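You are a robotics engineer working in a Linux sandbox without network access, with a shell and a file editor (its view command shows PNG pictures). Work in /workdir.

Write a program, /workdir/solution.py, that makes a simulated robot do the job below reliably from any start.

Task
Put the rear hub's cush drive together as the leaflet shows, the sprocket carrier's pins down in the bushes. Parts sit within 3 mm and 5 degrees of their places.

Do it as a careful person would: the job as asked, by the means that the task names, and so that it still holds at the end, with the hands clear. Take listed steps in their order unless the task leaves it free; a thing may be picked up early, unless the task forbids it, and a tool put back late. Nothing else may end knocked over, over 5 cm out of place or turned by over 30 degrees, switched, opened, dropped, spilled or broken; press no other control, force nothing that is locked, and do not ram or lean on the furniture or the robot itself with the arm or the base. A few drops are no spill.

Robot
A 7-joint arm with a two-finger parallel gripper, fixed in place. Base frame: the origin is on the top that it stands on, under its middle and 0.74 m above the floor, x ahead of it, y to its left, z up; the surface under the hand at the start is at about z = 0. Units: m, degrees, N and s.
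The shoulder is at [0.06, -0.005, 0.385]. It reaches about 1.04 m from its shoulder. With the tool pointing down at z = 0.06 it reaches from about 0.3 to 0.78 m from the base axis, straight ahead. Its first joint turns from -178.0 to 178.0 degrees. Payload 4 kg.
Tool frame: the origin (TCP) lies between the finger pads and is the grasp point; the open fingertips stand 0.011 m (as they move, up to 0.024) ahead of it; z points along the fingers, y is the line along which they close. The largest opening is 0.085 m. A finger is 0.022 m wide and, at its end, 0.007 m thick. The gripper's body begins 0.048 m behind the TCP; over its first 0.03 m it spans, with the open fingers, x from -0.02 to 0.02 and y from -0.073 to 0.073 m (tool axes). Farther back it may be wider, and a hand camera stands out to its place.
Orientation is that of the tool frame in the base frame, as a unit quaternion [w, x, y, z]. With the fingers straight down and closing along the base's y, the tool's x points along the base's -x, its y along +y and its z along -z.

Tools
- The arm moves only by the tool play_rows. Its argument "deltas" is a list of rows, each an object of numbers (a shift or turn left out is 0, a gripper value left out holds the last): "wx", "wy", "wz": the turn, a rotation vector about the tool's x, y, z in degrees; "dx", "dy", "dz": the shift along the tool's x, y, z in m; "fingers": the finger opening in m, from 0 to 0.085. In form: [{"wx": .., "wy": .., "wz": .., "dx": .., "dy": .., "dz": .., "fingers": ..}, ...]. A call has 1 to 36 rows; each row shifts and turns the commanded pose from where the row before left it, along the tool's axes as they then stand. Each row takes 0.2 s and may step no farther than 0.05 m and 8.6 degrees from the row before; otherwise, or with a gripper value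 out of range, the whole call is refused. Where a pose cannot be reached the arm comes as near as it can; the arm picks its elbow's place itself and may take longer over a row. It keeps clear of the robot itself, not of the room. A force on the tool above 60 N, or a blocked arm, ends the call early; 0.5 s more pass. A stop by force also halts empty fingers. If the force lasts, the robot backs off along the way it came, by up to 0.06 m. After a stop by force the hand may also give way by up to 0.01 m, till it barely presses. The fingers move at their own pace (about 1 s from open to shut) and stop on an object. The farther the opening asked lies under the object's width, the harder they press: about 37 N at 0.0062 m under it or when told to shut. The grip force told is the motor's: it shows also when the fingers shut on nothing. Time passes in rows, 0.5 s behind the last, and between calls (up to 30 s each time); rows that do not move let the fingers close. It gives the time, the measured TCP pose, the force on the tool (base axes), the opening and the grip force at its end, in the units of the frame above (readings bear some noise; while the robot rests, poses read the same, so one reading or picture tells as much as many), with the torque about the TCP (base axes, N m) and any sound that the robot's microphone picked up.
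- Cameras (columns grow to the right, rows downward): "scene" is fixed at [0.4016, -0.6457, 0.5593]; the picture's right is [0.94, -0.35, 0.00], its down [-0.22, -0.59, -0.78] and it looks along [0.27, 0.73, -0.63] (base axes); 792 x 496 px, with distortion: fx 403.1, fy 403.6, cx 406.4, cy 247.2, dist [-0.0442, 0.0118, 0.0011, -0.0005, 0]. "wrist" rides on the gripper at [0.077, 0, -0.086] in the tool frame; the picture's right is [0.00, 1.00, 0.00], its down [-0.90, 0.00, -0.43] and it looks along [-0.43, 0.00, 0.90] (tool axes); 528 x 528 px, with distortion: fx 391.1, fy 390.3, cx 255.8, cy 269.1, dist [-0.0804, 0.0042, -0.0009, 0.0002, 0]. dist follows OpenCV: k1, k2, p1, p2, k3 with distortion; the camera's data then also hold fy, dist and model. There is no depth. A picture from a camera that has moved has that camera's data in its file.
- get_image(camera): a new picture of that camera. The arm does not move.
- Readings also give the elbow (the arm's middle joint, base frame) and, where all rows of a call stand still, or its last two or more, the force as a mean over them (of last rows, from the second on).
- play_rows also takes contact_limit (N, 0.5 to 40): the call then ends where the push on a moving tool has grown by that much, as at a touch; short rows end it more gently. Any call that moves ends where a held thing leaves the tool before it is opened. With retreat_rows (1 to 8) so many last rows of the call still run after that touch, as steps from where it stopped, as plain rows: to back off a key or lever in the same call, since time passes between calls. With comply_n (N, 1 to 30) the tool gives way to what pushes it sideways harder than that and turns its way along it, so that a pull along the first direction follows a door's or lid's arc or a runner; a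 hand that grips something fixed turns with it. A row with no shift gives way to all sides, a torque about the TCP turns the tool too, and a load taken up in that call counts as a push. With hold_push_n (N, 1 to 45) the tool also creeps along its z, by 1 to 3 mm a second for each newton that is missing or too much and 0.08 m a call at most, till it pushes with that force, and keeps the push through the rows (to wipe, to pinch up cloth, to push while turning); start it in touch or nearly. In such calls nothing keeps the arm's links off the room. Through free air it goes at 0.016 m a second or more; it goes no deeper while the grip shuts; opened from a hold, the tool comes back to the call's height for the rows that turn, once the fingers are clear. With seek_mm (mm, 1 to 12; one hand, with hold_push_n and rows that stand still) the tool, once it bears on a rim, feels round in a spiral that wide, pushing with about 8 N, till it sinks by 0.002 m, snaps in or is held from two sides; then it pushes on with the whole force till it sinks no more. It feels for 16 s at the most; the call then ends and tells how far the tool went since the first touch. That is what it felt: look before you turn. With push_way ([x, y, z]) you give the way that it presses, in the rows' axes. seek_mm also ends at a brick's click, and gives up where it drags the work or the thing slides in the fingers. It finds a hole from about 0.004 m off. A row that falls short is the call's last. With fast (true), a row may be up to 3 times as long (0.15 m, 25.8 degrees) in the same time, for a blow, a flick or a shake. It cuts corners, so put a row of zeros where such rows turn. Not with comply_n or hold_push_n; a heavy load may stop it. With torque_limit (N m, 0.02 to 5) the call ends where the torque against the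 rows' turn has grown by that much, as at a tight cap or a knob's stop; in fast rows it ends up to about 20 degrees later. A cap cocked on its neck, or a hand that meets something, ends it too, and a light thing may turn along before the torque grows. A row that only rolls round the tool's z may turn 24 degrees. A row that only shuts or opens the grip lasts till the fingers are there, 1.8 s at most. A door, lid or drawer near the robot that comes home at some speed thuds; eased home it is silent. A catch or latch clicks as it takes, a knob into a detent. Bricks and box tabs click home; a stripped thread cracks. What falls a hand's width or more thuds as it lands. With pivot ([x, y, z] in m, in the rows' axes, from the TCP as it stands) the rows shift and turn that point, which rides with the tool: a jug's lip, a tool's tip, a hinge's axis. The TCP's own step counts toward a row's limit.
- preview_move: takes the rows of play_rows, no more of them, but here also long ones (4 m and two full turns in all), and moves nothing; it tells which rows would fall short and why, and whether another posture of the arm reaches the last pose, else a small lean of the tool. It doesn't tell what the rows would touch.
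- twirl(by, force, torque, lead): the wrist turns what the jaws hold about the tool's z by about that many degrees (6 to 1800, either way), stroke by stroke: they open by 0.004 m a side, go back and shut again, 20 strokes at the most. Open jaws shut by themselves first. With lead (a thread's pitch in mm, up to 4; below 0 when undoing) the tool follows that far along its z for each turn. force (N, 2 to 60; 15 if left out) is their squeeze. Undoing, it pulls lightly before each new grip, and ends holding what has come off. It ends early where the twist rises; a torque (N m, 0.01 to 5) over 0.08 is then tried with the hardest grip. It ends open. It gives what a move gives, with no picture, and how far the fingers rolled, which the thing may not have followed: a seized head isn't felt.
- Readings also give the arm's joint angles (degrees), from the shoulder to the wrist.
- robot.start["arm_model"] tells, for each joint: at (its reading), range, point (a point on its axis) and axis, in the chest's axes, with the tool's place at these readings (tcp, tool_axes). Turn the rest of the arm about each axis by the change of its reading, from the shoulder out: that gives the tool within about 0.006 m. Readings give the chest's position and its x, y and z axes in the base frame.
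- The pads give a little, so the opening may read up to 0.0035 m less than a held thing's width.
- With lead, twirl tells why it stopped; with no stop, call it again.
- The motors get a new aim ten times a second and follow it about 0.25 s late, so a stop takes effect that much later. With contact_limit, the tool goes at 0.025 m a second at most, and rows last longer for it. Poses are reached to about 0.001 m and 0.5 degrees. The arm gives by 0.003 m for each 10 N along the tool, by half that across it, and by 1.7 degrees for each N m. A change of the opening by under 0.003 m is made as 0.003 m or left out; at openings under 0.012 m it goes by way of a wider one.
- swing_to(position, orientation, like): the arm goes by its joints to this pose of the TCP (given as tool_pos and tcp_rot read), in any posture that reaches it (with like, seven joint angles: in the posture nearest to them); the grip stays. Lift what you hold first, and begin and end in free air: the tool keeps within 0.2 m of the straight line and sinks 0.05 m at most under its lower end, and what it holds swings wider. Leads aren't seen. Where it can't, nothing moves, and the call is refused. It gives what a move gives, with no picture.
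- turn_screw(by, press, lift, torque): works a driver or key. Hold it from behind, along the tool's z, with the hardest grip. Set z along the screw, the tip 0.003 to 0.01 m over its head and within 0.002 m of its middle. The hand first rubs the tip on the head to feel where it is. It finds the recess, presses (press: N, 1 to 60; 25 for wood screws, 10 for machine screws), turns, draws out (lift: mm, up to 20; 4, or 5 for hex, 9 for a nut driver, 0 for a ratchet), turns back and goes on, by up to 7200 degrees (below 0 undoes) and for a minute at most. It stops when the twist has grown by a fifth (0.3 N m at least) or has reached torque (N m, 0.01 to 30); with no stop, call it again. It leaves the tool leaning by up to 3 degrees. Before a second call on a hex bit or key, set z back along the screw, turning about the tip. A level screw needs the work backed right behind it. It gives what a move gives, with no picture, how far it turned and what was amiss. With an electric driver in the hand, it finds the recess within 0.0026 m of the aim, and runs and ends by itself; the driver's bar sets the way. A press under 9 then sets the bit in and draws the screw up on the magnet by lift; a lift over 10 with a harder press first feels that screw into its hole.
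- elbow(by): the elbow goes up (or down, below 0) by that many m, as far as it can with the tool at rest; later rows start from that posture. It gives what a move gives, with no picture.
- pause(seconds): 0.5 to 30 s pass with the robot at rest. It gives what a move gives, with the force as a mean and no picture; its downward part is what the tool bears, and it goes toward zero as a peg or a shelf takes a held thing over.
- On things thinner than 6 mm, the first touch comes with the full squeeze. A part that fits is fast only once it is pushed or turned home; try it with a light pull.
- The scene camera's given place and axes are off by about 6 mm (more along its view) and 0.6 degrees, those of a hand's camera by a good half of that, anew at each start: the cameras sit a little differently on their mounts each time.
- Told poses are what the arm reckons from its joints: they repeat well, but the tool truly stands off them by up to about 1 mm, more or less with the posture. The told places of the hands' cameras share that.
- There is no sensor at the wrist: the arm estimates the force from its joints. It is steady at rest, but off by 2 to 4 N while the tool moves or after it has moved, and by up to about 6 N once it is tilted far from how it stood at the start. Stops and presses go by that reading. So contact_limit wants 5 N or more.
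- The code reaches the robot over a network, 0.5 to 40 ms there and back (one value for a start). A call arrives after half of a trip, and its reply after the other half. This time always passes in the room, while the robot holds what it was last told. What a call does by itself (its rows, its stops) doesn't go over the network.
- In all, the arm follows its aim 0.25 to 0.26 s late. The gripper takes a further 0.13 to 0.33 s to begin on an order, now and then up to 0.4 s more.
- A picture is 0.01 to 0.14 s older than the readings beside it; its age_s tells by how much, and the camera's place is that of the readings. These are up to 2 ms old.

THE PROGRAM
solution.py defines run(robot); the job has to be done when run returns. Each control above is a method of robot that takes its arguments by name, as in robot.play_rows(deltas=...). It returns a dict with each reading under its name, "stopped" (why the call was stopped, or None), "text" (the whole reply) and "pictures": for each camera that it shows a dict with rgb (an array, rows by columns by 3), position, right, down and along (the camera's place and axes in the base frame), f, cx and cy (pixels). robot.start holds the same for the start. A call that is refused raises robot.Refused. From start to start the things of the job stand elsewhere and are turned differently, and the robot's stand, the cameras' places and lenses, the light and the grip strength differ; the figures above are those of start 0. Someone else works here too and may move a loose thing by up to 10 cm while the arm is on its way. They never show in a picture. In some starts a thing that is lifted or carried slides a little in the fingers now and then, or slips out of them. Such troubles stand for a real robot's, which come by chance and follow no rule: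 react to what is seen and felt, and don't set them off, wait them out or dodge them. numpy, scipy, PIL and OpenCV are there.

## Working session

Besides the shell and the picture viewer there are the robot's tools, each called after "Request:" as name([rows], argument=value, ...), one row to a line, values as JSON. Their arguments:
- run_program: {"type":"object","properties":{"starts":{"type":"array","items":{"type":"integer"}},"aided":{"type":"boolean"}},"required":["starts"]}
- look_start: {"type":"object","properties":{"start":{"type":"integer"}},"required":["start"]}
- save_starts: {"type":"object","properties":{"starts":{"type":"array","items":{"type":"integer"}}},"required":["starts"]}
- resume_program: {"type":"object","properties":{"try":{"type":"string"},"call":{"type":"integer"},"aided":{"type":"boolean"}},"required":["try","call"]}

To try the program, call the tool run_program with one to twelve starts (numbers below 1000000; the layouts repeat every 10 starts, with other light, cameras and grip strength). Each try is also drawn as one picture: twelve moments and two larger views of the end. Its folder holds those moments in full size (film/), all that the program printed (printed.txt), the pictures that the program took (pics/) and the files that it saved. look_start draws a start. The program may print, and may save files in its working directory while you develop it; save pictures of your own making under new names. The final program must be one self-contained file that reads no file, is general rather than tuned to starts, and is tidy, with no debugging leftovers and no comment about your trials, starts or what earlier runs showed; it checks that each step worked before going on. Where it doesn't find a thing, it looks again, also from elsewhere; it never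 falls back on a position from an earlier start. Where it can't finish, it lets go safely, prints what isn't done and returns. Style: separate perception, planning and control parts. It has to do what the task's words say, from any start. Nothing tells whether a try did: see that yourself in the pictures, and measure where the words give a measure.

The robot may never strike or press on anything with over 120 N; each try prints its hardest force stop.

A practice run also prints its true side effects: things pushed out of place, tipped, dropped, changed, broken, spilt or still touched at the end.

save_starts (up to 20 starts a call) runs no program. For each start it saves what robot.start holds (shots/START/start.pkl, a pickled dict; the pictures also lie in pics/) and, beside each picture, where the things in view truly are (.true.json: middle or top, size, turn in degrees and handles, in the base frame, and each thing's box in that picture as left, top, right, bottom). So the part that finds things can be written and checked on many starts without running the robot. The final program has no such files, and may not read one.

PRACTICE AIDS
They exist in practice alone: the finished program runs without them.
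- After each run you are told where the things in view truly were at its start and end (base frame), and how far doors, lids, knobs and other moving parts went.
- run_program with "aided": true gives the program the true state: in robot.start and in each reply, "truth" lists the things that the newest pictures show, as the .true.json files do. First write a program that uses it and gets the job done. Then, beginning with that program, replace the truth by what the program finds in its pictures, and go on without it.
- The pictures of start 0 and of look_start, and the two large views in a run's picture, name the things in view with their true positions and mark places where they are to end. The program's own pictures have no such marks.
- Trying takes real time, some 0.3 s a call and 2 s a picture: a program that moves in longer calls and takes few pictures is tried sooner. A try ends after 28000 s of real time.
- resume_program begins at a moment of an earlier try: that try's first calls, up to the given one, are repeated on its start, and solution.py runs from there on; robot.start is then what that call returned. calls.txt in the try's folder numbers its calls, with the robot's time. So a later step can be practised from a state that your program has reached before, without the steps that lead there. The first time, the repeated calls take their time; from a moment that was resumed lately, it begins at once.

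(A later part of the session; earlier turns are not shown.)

View /workdir/pics/sheet.png

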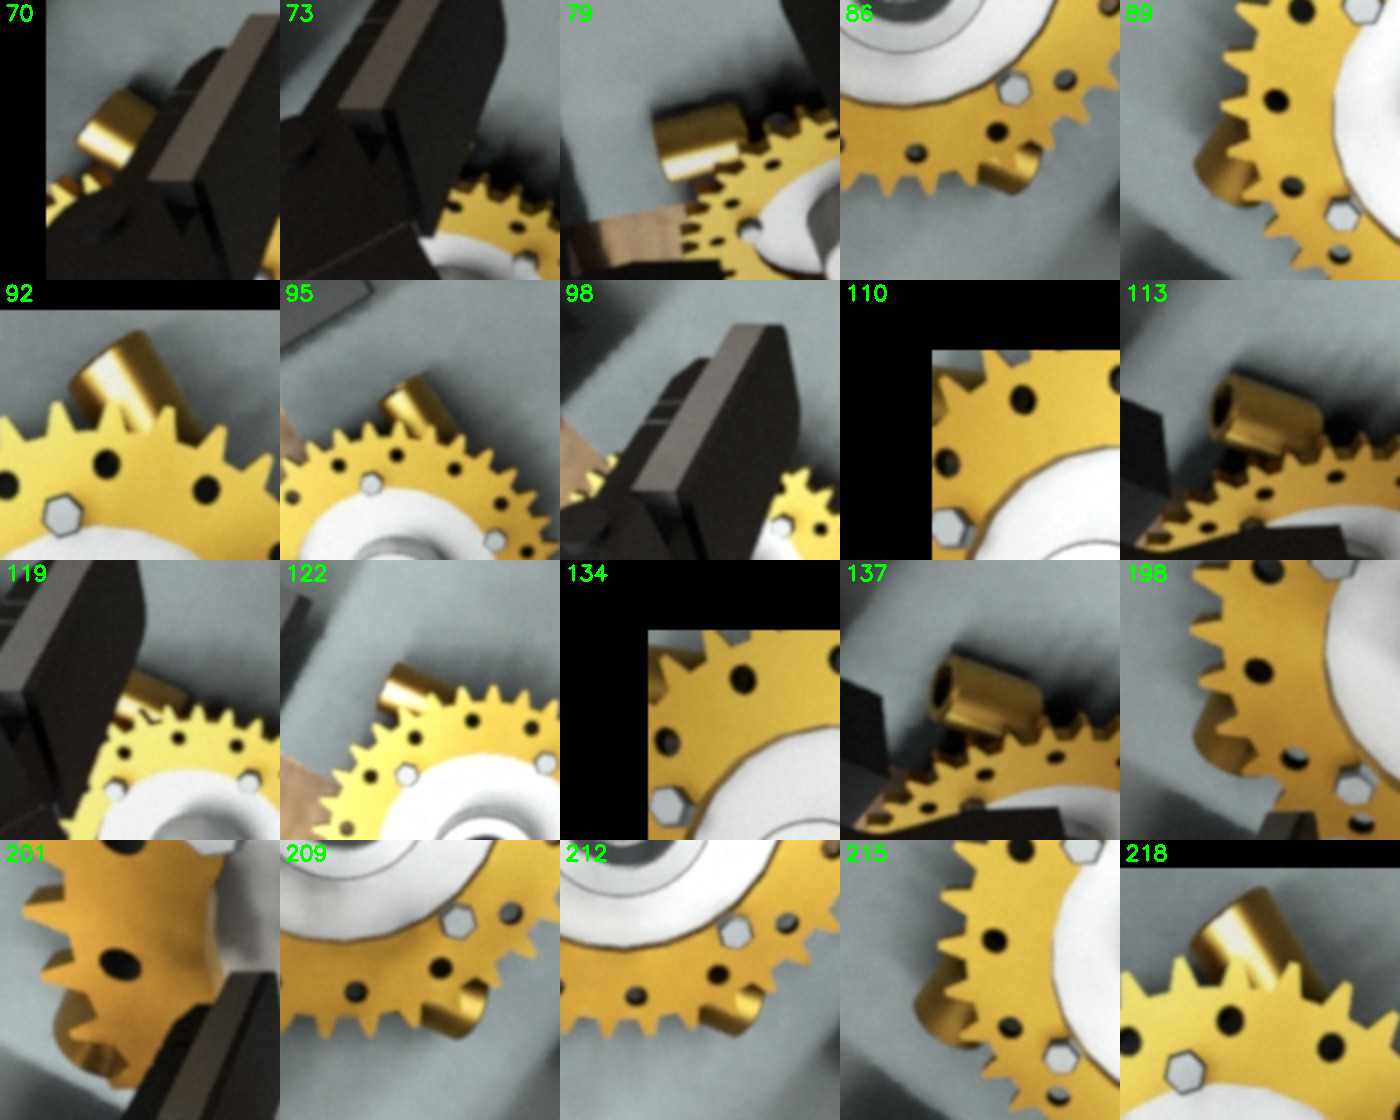

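```bash
cd /workdir; pgrep -f fallen_eval; tail -5 /tmp/fe.log; ls; wc -l src/*.py; ls runs; ls backup
```

```text
7674
7679
7680
backup
build.sh
dev
pics
runs
shots
solution.py
src
start0
  311 src/a_model.py
  741 src/b_perception.py
  386 src/c_planning.py
  501 src/d_control.py
 1939 total
002_start8
004_start2
005_start2
006_start12
007_start0
008_start2
009_start2
010_start2
011_start101
011_start103
011_start104
011_start107
011_start108
011_start109
012_start200
012_start202
012_start203
012_start208
013_start301
013_start303
013_start304
013_start305
013_start306
013_start307
013_start309
014_start400
014_start406
014_start407
015_start410
015_start415
015_start416
015_start417
016_start520
016_start521
016_start522
016_start523
016_start524
016_start525
016_start526
016_start527
016_start528
016_start529
017_start630
017_start631
017_start632
017_start633
017_start634
017_start635
017_start636
017_start637
017_start638
017_start639
018_start631
018_start636
018_start638
019_start638
019_start640
019_start641
019_start642
019_start643
019_start645
019_start646
019_start647
019_start648
019_start658
020_start650
020_start651
020_start655
020_start656
020_start657
021_start652
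021_start653
021_start654
021_start656
021_start659
023_start652
024_start10
024_start11
024_start15
024_start23
024_start28
024_start652
024_start9
025_start0
025_start15
025_start28
025_start652
026_start12
026_start15
026_start23
026_start652
027_start0
027_start10
027_start1003
027_start1008
027_start13
027_start15
027_start23
027_start28
027_start5
027_start652
027_start7
027_start9
028_start700
028_start701
028_start702
028_start703
028_start704
028_start705
028_start706
028_start707
028_start708
028_start709
clean_013.py
clean_017.py
src_013
src_015
src_016
src_017
src_019
src_027
tmp_debug.py
```

```bash
cd /workdir; cat src/a_model.py; cat build.sh
```

```text
"""Assemble a rear hub's cush drive in the leaflet's order.

The brass tube goes into the hub's centre, five bushes into its pockets, the
sprocket carrier's pins into the bushes and the black spacer into the carrier.
Lengths are in metres and angles in degrees, in the robot's base frame.
"""
from contextlib import suppress
from dataclasses import dataclass, replace
from functools import lru_cache
from itertools import chain, product

import cv2
import numpy as np
from scipy.optimize import least_squares
from scipy.spatial.transform import Rotation


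# =============================================================================
# The kit and the hand
# =============================================================================

@dataclass(frozen=True)
class Kind:
    """A kind of part. Its own frame has z along the axis, with 0 at mid-height."""
    name: str
    radius: float       # where it is gripped
    length: float
    bore: float         # radius
    grip_depth: float = 0.0


TUBE = Kind("brass distance tube", 0.013, 0.038, 0.0084, 0.015)
BUSH = Kind("cush bush", 0.015, 0.030, 0.0064, 0.014)
SPACER = Kind("black axle spacer", 0.0155, 0.036, 0.0088, 0.014)
CARRIER = Kind("sprocket carrier", 0.025, 0.050, 0.0158, 0.013)
HUB = Kind("rear wheel hub", 0.0717, 0.032, 0.0141)
SMALL_KINDS = (TUBE, BUSH, SPACER)

CHAMFER = 0.001
BOARD_SIZE = np.array([0.58, 0.29])
BOARD_TOP = 0.012
HUB_TOP = BOARD_TOP + HUB.length
HUB_FLANGE = 0.084          # radius
POCKET_CIRCLE = 0.0473      # radius; the carrier's pins share it
POCKET_DEPTH = 0.020
PIN_LENGTH = 0.018
SPACER_DEPTH = 0.024        # of its seat in the carrier's boss
SPROCKET_RADIUS = 0.079
SPROCKET_FACE = 0.008       # height in the carrier's frame
LEAFLET_WIDTH, LEAFLET_HEIGHT, LEAFLET_RUN, LEAFLET_DEPTH = 0.422, 0.265, 0.155, 0.2

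FULL_OPENING = 0.085
PAD_HALF_WIDTH = 0.011
UP = np.array([0.0, 0.0, 1.0])


def unit(v):
    return v / np.maximum(np.linalg.norm(v, axis=-1, keepdims=True), 1e-12)


def turn(axes, angles):
    return Rotation.from_euler(axes, angles, degrees=True).as_matrix()


def wrap(angle, period=360.0):
    return (angle + period / 2) % period - period / 2


def ramp(value, zero, one):
    return np.clip((value - zero) / (one - zero), 0.0, 1.0)


def count_near(places, point, within):
    return sum(np.linalg.norm(point[..., :2] - place[:2], axis=-1) < within for place in places)


def spokes(count, phase=0.0):
    """Unit vectors spread evenly round the z axis."""
    a = np.radians(phase + np.arange(count) * 360.0 / count)
    return np.stack([np.cos(a), np.sin(a), np.zeros(count)], axis=1)


def frame_along(axis):
    """A frame whose z is this axis and whose y is level."""
    y = unit(np.cross(UP, axis)) if abs(axis[2]) < 0.99999 else np.array([0.0, 1.0, 0.0])
    return np.column_stack([np.cross(y, axis), y, axis])


@dataclass(eq=False)
class Body:
    """A part and its pose. On the hub and the carrier, x points at a pocket or a pin."""
    kind: Kind
    pos: np.ndarray
    rot: np.ndarray
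    mark: float = 1.0       # how well the last picture bore it out

    @property
    def axis(self):
        return self.rot[:, 2]

    @property
    def tilt(self):
        return np.degrees(np.arccos(min(abs(self.axis[2]), 1.0)))

    @property
    def yaw(self):
        return np.degrees(np.arctan2(self.rot[1, 0], self.rot[0, 0]))

    @property
    def half_height(self):
        tilt = np.radians(self.tilt)
        return self.kind.radius * np.sin(tilt) + self.kind.length / 2 * np.cos(tilt)

    def to_world(self, points):
        return np.asarray(points) @ self.rot.T + self.pos

    def out_of(self, origin, axes):
        """This body, given in a frame, as seen from outside that frame."""
        return Body(self.kind, origin + axes @ self.pos, axes @ self.rot)

    def into(self, origin, axes):
        return Body(self.kind, (self.pos - origin) @ axes, axes.T @ self.rot)

    def drums(self):
        """Coaxial cylinders (radius, low end, high end) that enclose the body."""
        half = self.kind.length / 2
        if self.kind is CARRIER:
            return [(CARRIER.radius, 0.0, half), (SPROCKET_RADIUS, PIN_LENGTH - half, SPROCKET_FACE + 0.002),
                    (POCKET_CIRCLE + 0.008, -half, 0.0)]
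        if self.kind is HUB:
            return [(HUB.radius, -half, half), (HUB_FLANGE, -half, 0.008 - half)]
        return [(self.kind.radius, -half, half)]

    def outline_points(self):
        return self.to_world(np.vstack([radius * spokes(int(12 + 250 * radius)) + z * UP
                                        for radius, low, high in self.drums() for z in (low, high)]))

    def distance(self, points):
        offset = points - self.pos
        along = offset @ self.axis
        across = np.sqrt(np.maximum(np.einsum("...i,...i", offset, offset) - along ** 2, 0.0))
        return np.min([corner_distance(across - radius, np.abs(along - (low + high) / 2) - (high - low) / 2)
                       for radius, low, high in self.drums()], axis=0)


def corner_distance(*gaps):
    """Signed distance from a solid, given the signed gaps to its faces along square axes."""
    outside = np.sqrt(sum(np.maximum(gap, 0.0) ** 2 for gap in gaps))
    return outside + np.minimum(np.max(gaps, axis=0), 0.0)


@dataclass(eq=False)
class Footprint:
    """A place and a direction on the bench."""
    xy: np.ndarray
    yaw: float

    def local(self, points):
        return (points - np.append(self.xy, 0.0)) @ turn("z", self.yaw)

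    def to_world(self, points):
        return np.asarray(points) @ turn("z", self.yaw).T + np.append(self.xy, 0.0)


class Board(Footprint):
    """The board under the hub: its middle, with x along its length."""

    def margin(self, points):
        """How far inside the outline points lie, seen from above."""
        return -corner_distance(*np.moveaxis(np.abs(self.local(points)[..., :2]) - BOARD_SIZE / 2, -1, 0))

    def distance(self, points):
        return corner_distance(-self.margin(points), points[..., 2] - BOARD_TOP)


class Leaflet(Footprint):
    """The leaflet on its stand: the middle of its foot, with x the way that it leans."""

    def distance(self, points):
        x, y, z = np.moveaxis(self.local(points), -1, 0)
        face = (z * LEAFLET_RUN - x * LEAFLET_HEIGHT) / np.hypot(LEAFLET_RUN, LEAFLET_HEIGHT)
        return np.max([face, np.abs(y) - LEAFLET_WIDTH / 2, z - LEAFLET_HEIGHT], axis=0)


class StandPlate:
    """The plate at the arm's foot, which juts out over the bench."""
    MIDDLE, HALF_SIZE = np.array([-0.0125, 0.0375, 0.0775]), np.array([0.1475, 0.1725, 0.0225])

    def distance(self, points):
        return corner_distance(*np.moveaxis(np.abs(points - self.MIDDLE) - self.HALF_SIZE, -1, 0))


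@dataclass(eq=False)
class Seat:
    """Where a part is to end, and the height at which it begins to go in."""
    target: Body
    mouth: float

    def holds(self, part):
        """Whether a part is at the target, as closely as one picture can tell."""
        offset = part.pos - self.target.pos
        return (np.hypot(*offset[:2]) < 0.004 and abs(offset[2]) < 0.004 and part.tilt < 4
                and (part.kind is not CARRIER or abs(wrap(part.yaw - self.target.yaw, 72)) < 5))


def seats_of(hub):
    """The seats, in the leaflet's order."""
    def seat(kind, xy, foot, mouth):
        return Seat(Body(kind, np.append(xy, foot + kind.length / 2), turn("z", hub.yaw)), mouth)

    floor = HUB_TOP - POCKET_DEPTH
    bush_top = floor + BUSH.length
    boss_top = bush_top - PIN_LENGTH + CARRIER.length
    return [seat(TUBE, hub.pos[:2], floor, HUB_TOP),
            *[seat(BUSH, p[:2], floor, HUB_TOP) for p in hub.to_world(POCKET_CIRCLE * spokes(5))],
            seat(CARRIER, hub.pos[:2], bush_top - PIN_LENGTH, bush_top),
            seat(SPACER, hub.pos[:2], boss_top - SPACER_DEPTH, boss_top)]


class Scene:
    """What is known to stand on the bench."""

    def __init__(self):
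        self.hub = self.board = self.leaflet = None
        self.loose = []
        self.filled = set()     # indices into the seats
        self.misgrips = []      # tool poses at which a grasp has failed
        self.put_aside = []     # places to which parts were shifted

    @property
    def seats(self):
        return seats_of(self.hub)

    def fitted(self):
        return [seat.target for index, seat in enumerate(self.seats) if index in self.filled] if self.hub else []

    def bodies(self, without=None):
        return [body for body in [self.hub, *self.fitted(), *self.loose] if body is not None and body is not without]

    def large_bodies(self):
        return [body for body in self.bodies() if body.kind not in SMALL_KINDS]

    def platforms(self):
        """The large bodies on which a part can come to lie; first the hub, or the carrier that covers it."""
        covered = any(body.kind is CARRIER for body in self.fitted())
        return [body for body in self.large_bodies() if not (covered and body.kind is HUB)]

    def move_hub(self, place, yaw):
        """Note a new place of the hub. What seemed to stand there was the hub or a part in it."""
        self.hub = Body(HUB, np.append(place[:2], self.hub.pos[2]), turn("z", yaw))
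        self.loose = [part for part in self.loose if self.hub.distance(part.pos) > 0]

    def fixtures(self):
        return [thing for thing in (StandPlate(), self.board, self.leaflet) if thing]

    def solids(self, without=None):
        return self.fixtures() + self.bodies(without)

    def wanted(self):
        """The kind of part for each empty seat."""
        return [seat.target.kind for index, seat in enumerate(self.seats) if index not in self.filled]

    def free_seats(self, kind, without=None):
        """The empty seats for a kind that no loose part lies across."""
        def blocked(target):
            return any(target.distance(part.outline_points()).min() < 0.002
                       for part in self.loose if part is not without)

        return [index for index, seat in enumerate(self.seats)
                if seat.target.kind is kind and index not in self.filled and not blocked(seat.target)]

    def obstructed(self):
        """Whether loose parts lie across all the seats that are next to be filled."""
        return any(not self.free_seats(kind) for kind in self.wanted()[:1])

    def exposed(self, filled):
        """Those of some filled seats that the carrier does not cover."""
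        return {index for index in filled if self.seats[index].target.kind in (CARRIER, SPACER)} or filled

    def recognise(self, part):
        """The loose part that is this one measured anew, or None."""
        alike = [other for other in self.loose if other.kind is part.kind and abs(other.axis @ part.axis) > 0.9]
        return next((other for other in alike if np.linalg.norm(other.pos - part.pos) < 0.02), None)

    def missing(self):
        """The kinds of which fewer parts are known than there are empty seats."""
        wanted, known = self.wanted(), [part.kind for part in self.loose]
        return {kind for kind in wanted if known.count(kind) < wanted.count(kind)}


def fingertip_reach(opening):
    """How far the fingertips stand ahead of the TCP."""
    return float(np.interp(opening, [0.03, 0.05, 0.07, FULL_OPENING], [0.0238, 0.0211, 0.0162, 0.011]))


def finger_boxes(opening):
    """Boxes (x range, y range, z range) round both fingers, from the tips back, in the tool frame."""
    inner, tip = opening / 2, fingertip_reach(opening)
    finger = [((-PAD_HALF_WIDTH, PAD_HALF_WIDTH), (inner, inner + 0.0075), (tip - 0.04, tip)),
              ((-0.008, 0.008), (inner + 0.0075, inner + 0.0135), (tip - 0.04, tip - 0.006)),
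              ((-0.014, 0.014), (inner, inner + 0.028), (tip - 0.062, tip - 0.04)),
              ((-0.02, 0.02), (0.0, 0.066 + 0.2 * inner), (-0.1, tip - 0.062))]
    return [(x, (side * y[0], side * y[1]), z) for x, y, z in finger for side in (1, -1)]


HAND_BOXES = [((-0.038, 0.038), (-0.038, 0.038), (-0.14, -0.07)),       # gripper body
              ((-0.058, -0.03), (-0.02, 0.02), (-0.14, -0.095)),        # its connector
              ((0.04, 0.1), (-0.014, 0.014), (-0.114, -0.08)),          # hand camera
              ((0.03, 0.08), (-0.048, 0.048), (-0.18, -0.14)),          # vision module
              ((-0.045, 0.045), (-0.045, 0.045), (-0.35, -0.14))]       # wrist
CAMERA_IN_TOOL = np.array([0.077, 0.0, -0.086])
#!/bin/bash
cd /workdir
python3 - "$@" <<'PY'
import sys,glob
parts=[open(f).read().strip('\n') for f in sorted(glob.glob('src/*.py'))+sys.argv[1:]]
open('solution.py','w').write('\n\n\n'.join(parts)+'\n')
PY
python3 -c "import solution" && echo built
```

```bash
cd /workdir; sed -n 1,400p src/b_perception.py
```

```text
# =============================================================================
# Perception
#
# Things are found by colour, then measured by fitting the edges of their
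# models to the pictures of the hand camera.
# =============================================================================

# A picture's channels are the logarithms of brightness, red over green and green over blue.
# An edge's contrast tells how they change on crossing it outward.
BRIGHTER, REDDER, YELLOWER, ANY = np.array([[1.0, 0, 0], [0, 1.0, 0], [0, 0, 1.0], [0, 0, 0]])


class Picture:
    """A picture of the hand camera. The mount is a shared correction of the camera's told place."""

    def __init__(self, data, mount, hand):
        self.mount, self.hand = mount, hand
        left, _, right = np.linalg.svd(np.array([data["right"], data["down"], data["along"]], float).T)
        self.told = np.array(data["position"], float), left @ right
        self.focal = np.array([data["f"], data.get("fy", data["f"])], float)
        self.centre = np.array([data["cx"], data["cy"]], float)
        self.distortion = np.array(data.get("dist", np.zeros(5)), float)
        rgb = cv2.GaussianBlur(data["rgb"].astype(np.float32), (0, 0), 0.7)
        red, green, blue = np.moveaxis(np.log(rgb + 16), -1, 0)
        self.channels = np.dstack([np.log(rgb.mean(axis=2) + 16), red - green, green - blue])
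        self.size = np.array(rgb.shape[1::-1])
        self.fingers = np.zeros(rgb.shape[:2], np.uint8)
        for box in finger_boxes(hand[2]):
            corners = self.project(hand[0] + np.array(list(product(*box))) @ hand[1].T)
            cv2.fillConvexPoly(self.fingers, cv2.convexHull(np.round(corners).astype(np.int32)), 1)
        self.fingers = cv2.dilate(self.fingers, np.ones((5, 5), np.uint8))

    @property
    def position(self):
        return self.told[0] + self.told[1] @ self.mount[:3]

    @property
    def axes(self):
        return self.told[1] @ Rotation.from_rotvec(self.mount[3:]).as_matrix()

    def project(self, points):
        seen = (points - self.position) @ self.axes
        x, y = np.moveaxis(np.clip(seen[..., :2] / np.maximum(seen[..., 2:], 1e-3), -1.3, 1.3), -1, 0)
        k1, k2, p1, p2, k3 = self.distortion
        r2 = x * x + y * y
        gain = 1 + r2 * (k1 + r2 * (k2 + r2 * k3))
        return self.centre + self.focal * np.stack([x * gain + 2 * p1 * x * y + p2 * (r2 + 2 * x * x),
                                                    y * gain + 2 * p2 * x * y + p1 * (r2 + 2 * y * y)], axis=-1)

    def onto(self, pixel, height):
        """The point at a height that a pixel shows."""
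        distorted = np.reshape((pixel - self.centre) / self.focal, (1, 1, 2))
        ray = self.axes @ np.append(cv2.undistortPoints(distorted, np.eye(3), self.distortion), 1.0)
        return self.position + ray * (height - self.position[2]) / min(ray[2], -1e-3)

    def scale(self, point):
        """Pixels to the metre at a point."""
        return self.focal[0] / max((point - self.position) @ self.axes[:, 2], 0.02)

    def shows(self, pixels):
        """Which pixels lie within the picture and off the fingers."""
        x, y = np.moveaxis(np.clip(np.round(pixels), 0, self.size - 1).astype(int), -1, 0)
        return (np.minimum(pixels, self.size - 1 - pixels).min(axis=-1) > 3) & (self.fingers[y, x] == 0)

    def sees(self, points, blockers):
        """Which points are in plain view."""
        rays = points + np.geomspace(0.003, 0.1, 14)[:, None, None] * unit(self.position - points)
        seen = self.shows(self.project(points))
        for blocker in blockers:
            seen &= blocker.distance(rays).min(axis=0) > -0.0005
        return seen

    def in_the_way(self, things, body):
        """Those of the things that might hide some of a body."""
        size = np.linalg.norm(body.outline_points() - body.pos, axis=1).max()
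        line = np.linspace(body.pos, self.position, 30)
        return [thing for thing in things if thing is not body and thing.distance(line).min() < size]

    def sample(self, pixels, image=None):
        image = self.channels if image is None else image
        grid = pixels.astype(np.float32).reshape(-1, pixels.shape[-2], 2)
        values = [cv2.remap(image, part, None, cv2.INTER_LINEAR, borderMode=cv2.BORDER_REPLICATE)
                  for part in np.array_split(grid, len(grid) // 30000 + 1)]
        return np.concatenate(values).reshape(pixels.shape[:-1] + image.shape[2:])


# --- edge models --------------------------------------------------------------

def circle(radius, height, contrast, centre=(0.0, 0.0), count=32, far_rise=0.0):
    """Edge points round a circle in a body's frame.

    A row holds the point, the tangent, the outward direction, the contrast, and how
    much higher the edge shows where it is on the side away from the eye.
    """
    out = spokes(count)
    points = [*centre[:2], height] + radius * out
    return np.hstack([points, np.cross(UP, out), out, np.tile([*contrast, far_rise], (count, 1))])


def bolt_head(angle):
    """Edge points on the six flats of a bolt on the sprocket."""
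    flats = circle(0.005, SPROCKET_FACE, YELLOWER, count=6, far_rise=0.005)
    edges = np.repeat(flats, 3, axis=0)
    edges[:, :3] += np.tile([-0.0017, 0.0, 0.0017], 6)[:, None] * edges[:, 3:6]
    edges[:, :9] = (edges[:, :9].reshape(-1, 3) @ turn("z", angle + 30).T).reshape(-1, 9)
    edges[:, :3] += 0.054 * spokes(1, angle)
    return edges


@lru_cache(maxsize=None)
def face_edges(kind):
    """The edges on a part's top face."""
    top = kind.length / 2
    if kind is HUB:
        edges = [circle(0.0227, top, -REDDER), circle(0.0174, top, REDDER),
                 circle(0.0668, top, BRIGHTER, count=60), circle(HUB.radius, top, -BRIGHTER, count=60)]
        for pocket in POCKET_CIRCLE * spokes(5):
            edges += [circle(0.0165, top, BRIGHTER, pocket, 24), circle(0.0202, top, -BRIGHTER, pocket, 24)]
    elif kind is CARRIER:
        face = SPROCKET_FACE - 0.001
        edges = [circle(kind.bore, top, BRIGHTER, far_rise=-0.0005),
                 circle(0.0498, face, YELLOWER, count=60, far_rise=-0.0047)]
        edges += [circle(0.0034, face, YELLOWER + BRIGHTER / 2, hole, 8) for hole in 0.0654 * spokes(15)]
        edges += [bolt_head(angle) for angle in range(36, 360, 72)]
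    elif kind is BUSH:
        edges = [circle(0.01355, top, BRIGHTER, count=36), circle(0.0083, top, -BRIGHTER, count=20),
                 circle(kind.bore, top, BRIGHTER, count=12)]
    else:
        edges = [circle(kind.bore, top, ANY, count=20)]
    return np.vstack(edges)


def cylinder_edges(kind, eye):
    """The edges of a small part for an eye at or above its mid-height, in its own frame."""
    contrast, blur = {TUBE: (-YELLOWER, 0.0003), BUSH: (ANY, 0.0), SPACER: (BRIGHTER, 0.00015)}[kind]
    radius, half, away = kind.radius - blur, kind.length / 2 - CHAMFER, max(np.hypot(*eye[:2]), 1e-6)
    face_on = (eye[2] - half) / np.hypot(away, eye[2] - half)
    edges = [face_edges(kind)] if face_on > 0.3 else []
    for end in (1, -1):
        rim = circle(radius, end * half, contrast)
        side_seen = rim[:, 6:9] @ eye > radius
        rim[side_seen, 6:9] = end * UP
        rim[~side_seen, 6:9] += UP
        if end < 0 or kind is not BUSH or face_on <= 0.3:
            edges.append(rim[side_seen != (end * eye[2] > half)])
    if away > radius:
        for side in (1, -1):
            out = spokes(1, np.degrees(np.arctan2(eye[1], eye[0]) + side * np.arccos(radius / away)))[0]
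            heights = np.linspace(-half, half, int(11 * np.sqrt(1 - face_on ** 2)) + 2)[1:-1]
            edges += [np.r_[radius * out + z * UP, UP, out, contrast, 0.0] for z in heights]
    return np.vstack(edges)


def facing(body, eye):
    """A small part's frame with z towards the end that is nearer to an eye."""
    return body.rot if (eye - body.pos) @ body.axis >= 0 else body.rot * [1, -1, -1]


def edges_of(body, eye):
    """The edges that a body shows to an eye, in the base frame."""
    if body.kind in SMALL_KINDS:
        rot = facing(body, eye)
        edges = cylinder_edges(body.kind, (eye - body.pos) @ rot)
    else:
        rot, edges = body.rot, face_edges(body.kind).copy()
        edges[:, 2] += edges[:, 12] * (np.sum(((eye - body.pos) @ rot - edges[:, :3]) * edges[:, 6:9], axis=1) < 0)
    return np.hstack([body.pos + edges[:, :3] @ rot.T, edges[:, 3:6] @ rot.T, edges[:, 6:9] @ rot.T, edges[:, 9:12]])


def skin_of(body, eye):
    """Points on a small part's visible side and on its visible face."""
    kind, rot = body.kind, facing(body, eye)
    eye = (eye - body.pos) @ rot
    out = spokes(5 * 12, np.degrees(np.arctan2(eye[1], eye[0])))[[-8, -4, 0, 4, 8]]
    side = np.vstack([kind.radius * out + z * kind.length * UP for z in (-0.25, 0.0, 0.25)])
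    face = (kind.radius + kind.bore) / 2 * spokes(12) + kind.length / 2 * UP
    face_on = unit(eye - kind.length / 2 * UP)[2]
    return body.pos + side[:15 * (face_on < 0.96)] @ rot.T, body.pos + face[:12 * (face_on > 0.3)] @ rot.T


def trace(picture, edges):
    """Where edges fall in a picture, and their outward normals there."""
    pixels, along, outward = (picture.project(edges[:, :3] + 1e-4 * step) for step in (0, edges[:, 3:6], edges[:, 6:9]))
    normals = unit((along - pixels)[:, ::-1] * [1, -1])
    return pixels, normals * np.where(np.sum((outward - pixels) * normals, axis=1) < 0, -1, 1)[:, None]


def clarity_of(strength):
    """How sure an edge of some strength is, from 0 to 1."""
    return np.maximum(strength - 0.03, 0) / (np.abs(strength) + 0.1)


def nearby_edges(picture, pixels, normals, contrast, reach):
    """For each edge point, how far along its normal the picture shows that edge, and how clearly."""
    def size(change):
        signed, unsigned = np.sum(change * contrast, axis=-1), np.linalg.norm(change * [1, 2, 2], axis=-1)
        return np.where(contrast.any(axis=1), signed, unsigned)

    offsets = np.arange(-np.ceil(2 * reach) - 3, np.ceil(2 * reach) + 4) / 2
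    across = pixels + offsets[:, None, None] * normals
    left, right = (picture.sample(across + normals[:, ::-1] * side) for side in ([1, -1], [-1, 1]))
    profile, offsets = (left + right) / 2, offsets[3:-3, None]
    strength = size(profile[4:] - profile[:-4])
    before, here, after = strength[:-2], strength[1:-1], strength[2:]
    clarity = np.where((here >= before) & (here > after), clarity_of(here - 1.5 * np.abs(size(left - right)[3:-3])), 0)
    places = offsets + np.clip(0.25 * (before - after) / np.minimum(before - 2 * here + after, -1e-6), -0.5, 0.5)
    best = np.argmax(clarity * (1 - 0.4 * (offsets / reach) ** 2), axis=0), np.arange(len(pixels))
    return places[best], clarity[best]


def leeway(shift, lift, tip, spin):
    """A prior from the expected errors: level and vertical shift, and turn about level and vertical axes."""
    return np.diag(1 / np.array([shift, shift, lift, *np.radians([tip, tip, spin])]) ** 2)


def edge_equations(body, picture, blockers, reach, round_only):
    """Rows for the edge points of a body: how each moves with its shift and turn, how far it is off, and its weight.

    Distances in the picture count in units of the reach, which is given in pixels.
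    """
    edges = edges_of(body, picture.position)
    if round_only:
        edges = edges[np.abs(np.sum((edges[:, :3] - body.pos) * edges[:, 3:6], axis=1)) < 1e-6]
    points, (pixels, normals) = edges[:, :3], trace(picture, edges)
    misses, clarity = nearby_edges(picture, pixels, normals, edges[:, 9:], reach)
    slopes = np.sum((picture.project(points + 1e-5 * np.eye(3)[:, None]) - pixels) * normals, axis=-1).T * 1e5
    weights = clarity * picture.sees(points, blockers) * min(reach, 2.0) ** 2
    return np.column_stack([slopes / reach, np.cross(points - body.pos, slopes) / reach, misses / reach, weights])


def fit(body, pictures, blockers, reach, prior, round_only=False):
    """The body moved onto its edges, which are sought within a reach that shrinks from the given one.

    The prior weighs shifts along, and turns about, the base axes.
    """
    drift, hiding = np.zeros(6), [picture.in_the_way(blockers, body) for picture in pictures]
    for reaches in np.geomspace([max(reach * picture.scale(body.pos), 2.5) for picture in pictures], 1.5, 5):
        rows = np.vstack([edge_equations(body, *view, round_only) for view in zip(pictures, hiding, reaches)])
        jacobian, misses, step = rows[:, :6], rows[:, 6], np.zeros(6)
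        for strictness in (1, 2, 3):
            weighted = jacobian.T * rows[:, 7] / (1 + (strictness * (misses - jacobian @ step)) ** 2)
            step = np.linalg.solve(weighted @ jacobian + prior, weighted @ misses - prior @ drift)
        body = Body(body.kind, body.pos + step[:3], Rotation.from_rotvec(step[3:]).as_matrix() @ body.rot)
        drift += step
    return body


def support(body, picture, blockers):
    """A body's edges, which of them are in view, and how well the picture bears out each, from 0 to 1."""
    edges = edges_of(body, picture.position)
    misses, clarity = nearby_edges(picture, *trace(picture, edges), edges[:, 9:], 2.0)
    seen = picture.sees(edges[:, :3], picture.in_the_way(blockers, body))
    return edges, seen, seen * clarity * np.exp(-0.5 * (misses / (0.6 + 0.0002 * picture.scale(body.pos))) ** 2)


def share_in_view(body, picture, blockers):
    return support(body, picture, blockers)[1].mean()


def agreement(body, picture, blockers=()):
    """The mean support of a body's edges. It takes half of them in view for a full mark."""
    _, seen, marks = support(body, picture, blockers)
    return marks.sum() / max(seen.sum(), len(seen) / 2)


def fit_spun(body, picture, blockers, reach, prior):
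    """Fit a hub or a carrier whose turn about its axis is not known yet."""
    body = fit(body, [picture], blockers, reach, prior, round_only=True)
    spun = [Body(body.kind, body.pos, body.rot @ turn("z", spin)) for spin in range(0, 72, 2)]
    return fit(max(spun, key=lambda option: agreement(option, picture)), [picture], blockers, 0.002, prior)


# --- the bench ----------------------------------------------------------------

def rings_in(picture, likeness, height, inner, outer):
    """The middles of level rings of some colour at a height, best first."""
    cell = inner / 8
    steps = np.arange(-0.5, 0.5, cell)
    grid = np.stack([*np.meshgrid(steps, steps), np.zeros((len(steps),) * 2)], axis=-1)
    points = picture.onto(picture.centre, height) + grid
    pixels = picture.project(points)
    view = (picture.shows(pixels) * picture.sample(pixels, likeness.astype(np.float32))).astype(np.float32)
    radius = cell * np.hypot(*np.meshgrid(*[np.arange(-int(1.5 * outer / cell), int(1.5 * outer / cell) + 1)] * 2))
    ring = (radius > inner) & (radius < outer)
    rest = (radius < 0.85 * inner) | ((radius > 1.15 * outer) & (radius < 1.5 * outer))
    response = cv2.filter2D(view, -1, (ring / ring.sum() - rest / rest.sum()).astype(np.float32))
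    peaks = (response == cv2.dilate(response, np.ones(ring.shape, np.uint8))) & (response > 0.25)
    return points[peaks][np.argsort(-response[peaks])][:4]


def find_hub(picture):
    """The hub, found by the red seal round its centre, or None."""
    _, red, yellow = np.moveaxis(picture.channels, -1, 0)
    for centre in rings_in(picture, ramp(red - np.maximum(yellow, 0), 0.1, 0.4), HUB_TOP, 0.0174, 0.0227):
        guess = Body(HUB, centre - HUB.length / 2 * UP, np.eye(3))
        hub = fit_spun(guess, picture, [], 0.004, leeway(0.005, 0.005, 0.01, 5))
        if agreement(hub, picture) > 0.27:
            return hub
    return None


def calibrate(pictures, hub):
    """Correct the pictures' shared camera mount so that they agree on the hub. Gives that hub, or None."""
    mount, marks = pictures[0].mount, HUB.length / 2 * UP + 0.05 * spokes(5)
    sightings = []
    for picture in pictures:
        seen = find_hub(picture)
        if seen and np.linalg.norm(seen.pos - hub.pos) < 0.04:
            seen.rot = turn("z", hub.yaw + wrap(seen.yaw - hub.yaw, 72))
            sightings.append((picture, picture.project(seen.to_world(marks))))
    if len(sightings) < 4:
        return None

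    def hub_at(x, y, yaw):
        return Body(HUB, np.array([x, y, HUB_TOP - HUB.length / 2]), turn("z", yaw))

    def misses(values):
        mount[:] = values[3:]
        points = hub_at(*values[:3]).to_world(marks)
        return np.concatenate([(picture.project(points) - pixels).ravel() for picture, pixels in sightings]
                              + [mount / np.repeat([0.004, 0.008], 3)])

    best = least_squares(misses, [*hub.pos[:2], hub.yaw, *mount], x_scale="jac").x
    if np.abs(misses(best)).max() < 4:
        return hub_at(*best[:3])
    mount[:] = 0.0
    return None


def best_place(pictures, likeness, corners, places, band):
    """Among places [x, y, yaw], that of a flat sheet whose rim is more alike inside than outside; and by how much."""
    corners = np.array(corners, float)
    rim, inward = [], []
    for a, b, c in zip(corners, np.roll(corners, -1, axis=0), np.roll(corners, -2, axis=0)):
        rim += list(np.linspace(a, b, int(np.linalg.norm(b - a) / 0.035) + 2)[1:-1])
        inward += [unit(c - b)] * (len(rim) - len(inward))
    pairs = np.array(rim) + band * np.array([1, -1])[:, None, None] * np.array(inward)
    images = [likeness(*np.moveaxis(picture.channels, -1, 0)).astype(np.float32) for picture in pictures]
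    scores = []
    for some in np.array_split(places, len(places) // 4000 + 1):
        points = np.einsum("nij,smj->snmi", turn("z", some[:, 2]), pairs) + (some * [1, 1, 0])[:, None]
        gain = count = 0
        for picture, image in zip(pictures, images):
            pixels = picture.project(points)
            seen, (inside, outside) = picture.shows(pixels).all(axis=0), picture.sample(pixels, image)
            gain, count = gain + np.sum(seen * (inside - outside), axis=1), count + seen.sum(axis=1)
        scores.append(gain / (count + 0.2 * len(rim)))
    scores = np.concatenate(scores)
    return places[np.argmax(scores)], scores.max()


def settle_place(pictures, likeness, corners, places):
    """The best of some coarsely spaced places, refined; None if the sheet does not show."""
    place, score = best_place(pictures, likeness, corners, places, 0.009)
    for step in (0.003, 0.001):
        around = np.array(list(product(range(-4, 5), repeat=3))) * [step, step, 150 * step]
        place, score = best_place(pictures, likeness, corners, place + around, 1.5 * step + 0.001)
    return place if score > 0.25 else None


def places_round(centre, yaws, ahead, aside):
    return np.array([[*(centre[:2] + rot[:2, :2] @ offset), yaw]
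                     for yaw, rot in zip(yaws, turn("z", yaws)) for offset in product(ahead, aside)])


def find_board(pictures, hub):
    """The board, by the colour that it has round the hub, or None."""
    ring = np.append(hub.pos[:2], BOARD_TOP) + 0.105 * spokes(40)
    colour = np.median([picture.sample(picture.project(ring)) for picture in pictures], axis=(0, 1))

    def likeness(bright, red, yellow):
        return ramp(np.hypot(red - colour[1], yellow - colour[2]), 0.25, 0.08) * ramp(bright - colour[0], -1.1, -0.7)

    corners = [np.append(signs * BOARD_SIZE / 2, BOARD_TOP) for signs in ((1, 1), (-1, 1), (-1, -1), (1, -1))]
    offsets = np.arange(-0.06, 0.061, 0.01)
    place = settle_place(pictures, likeness, corners, places_round(hub.pos, np.arange(0.0, 180, 2.5), offsets, offsets))
    return None if place is None else Board(place[:2], place[2])


def find_leaflet(pictures, board):
    """The leaflet that faces one of the board's sides, by its white margin, or None."""
    def likeness(bright, red, yellow):
        return ramp(bright - np.median(bright), -0.15, 0.3) * ramp(np.hypot(red, yellow), 0.25, 0.12)

    half = LEAFLET_WIDTH / 2
    corners = [[0, -half, 0], [0, half, 0], [LEAFLET_RUN, half, LEAFLET_HEIGHT], [LEAFLET_RUN, -half, LEAFLET_HEIGHT]]
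    places = [places_round(board.xy, board.yaw + 90 * side + np.arange(-8.0, 8.1, 2), BOARD_SIZE[side % 2] / 2
                           + np.arange(0.01, 0.15, 0.008), np.arange(-0.15, 0.151, 0.012)) for side in range(4)]
    place = settle_place(pictures, likeness, corners, np.vstack(places))
    return None if place is None else Leaflet(place[:2], place[2])


# --- the loose parts ------------------------------------------------------------

def colour_match(part, picture, blockers):
    """How well a small part's colours show where it is supposed to be, from 0 to 1."""
    def colour(points):
        pixels = picture.project(points[picture.sees(points, picture.in_the_way(blockers, part))])
        return np.median(picture.sample(pixels), axis=0) if len(pixels) > 2 else None
```

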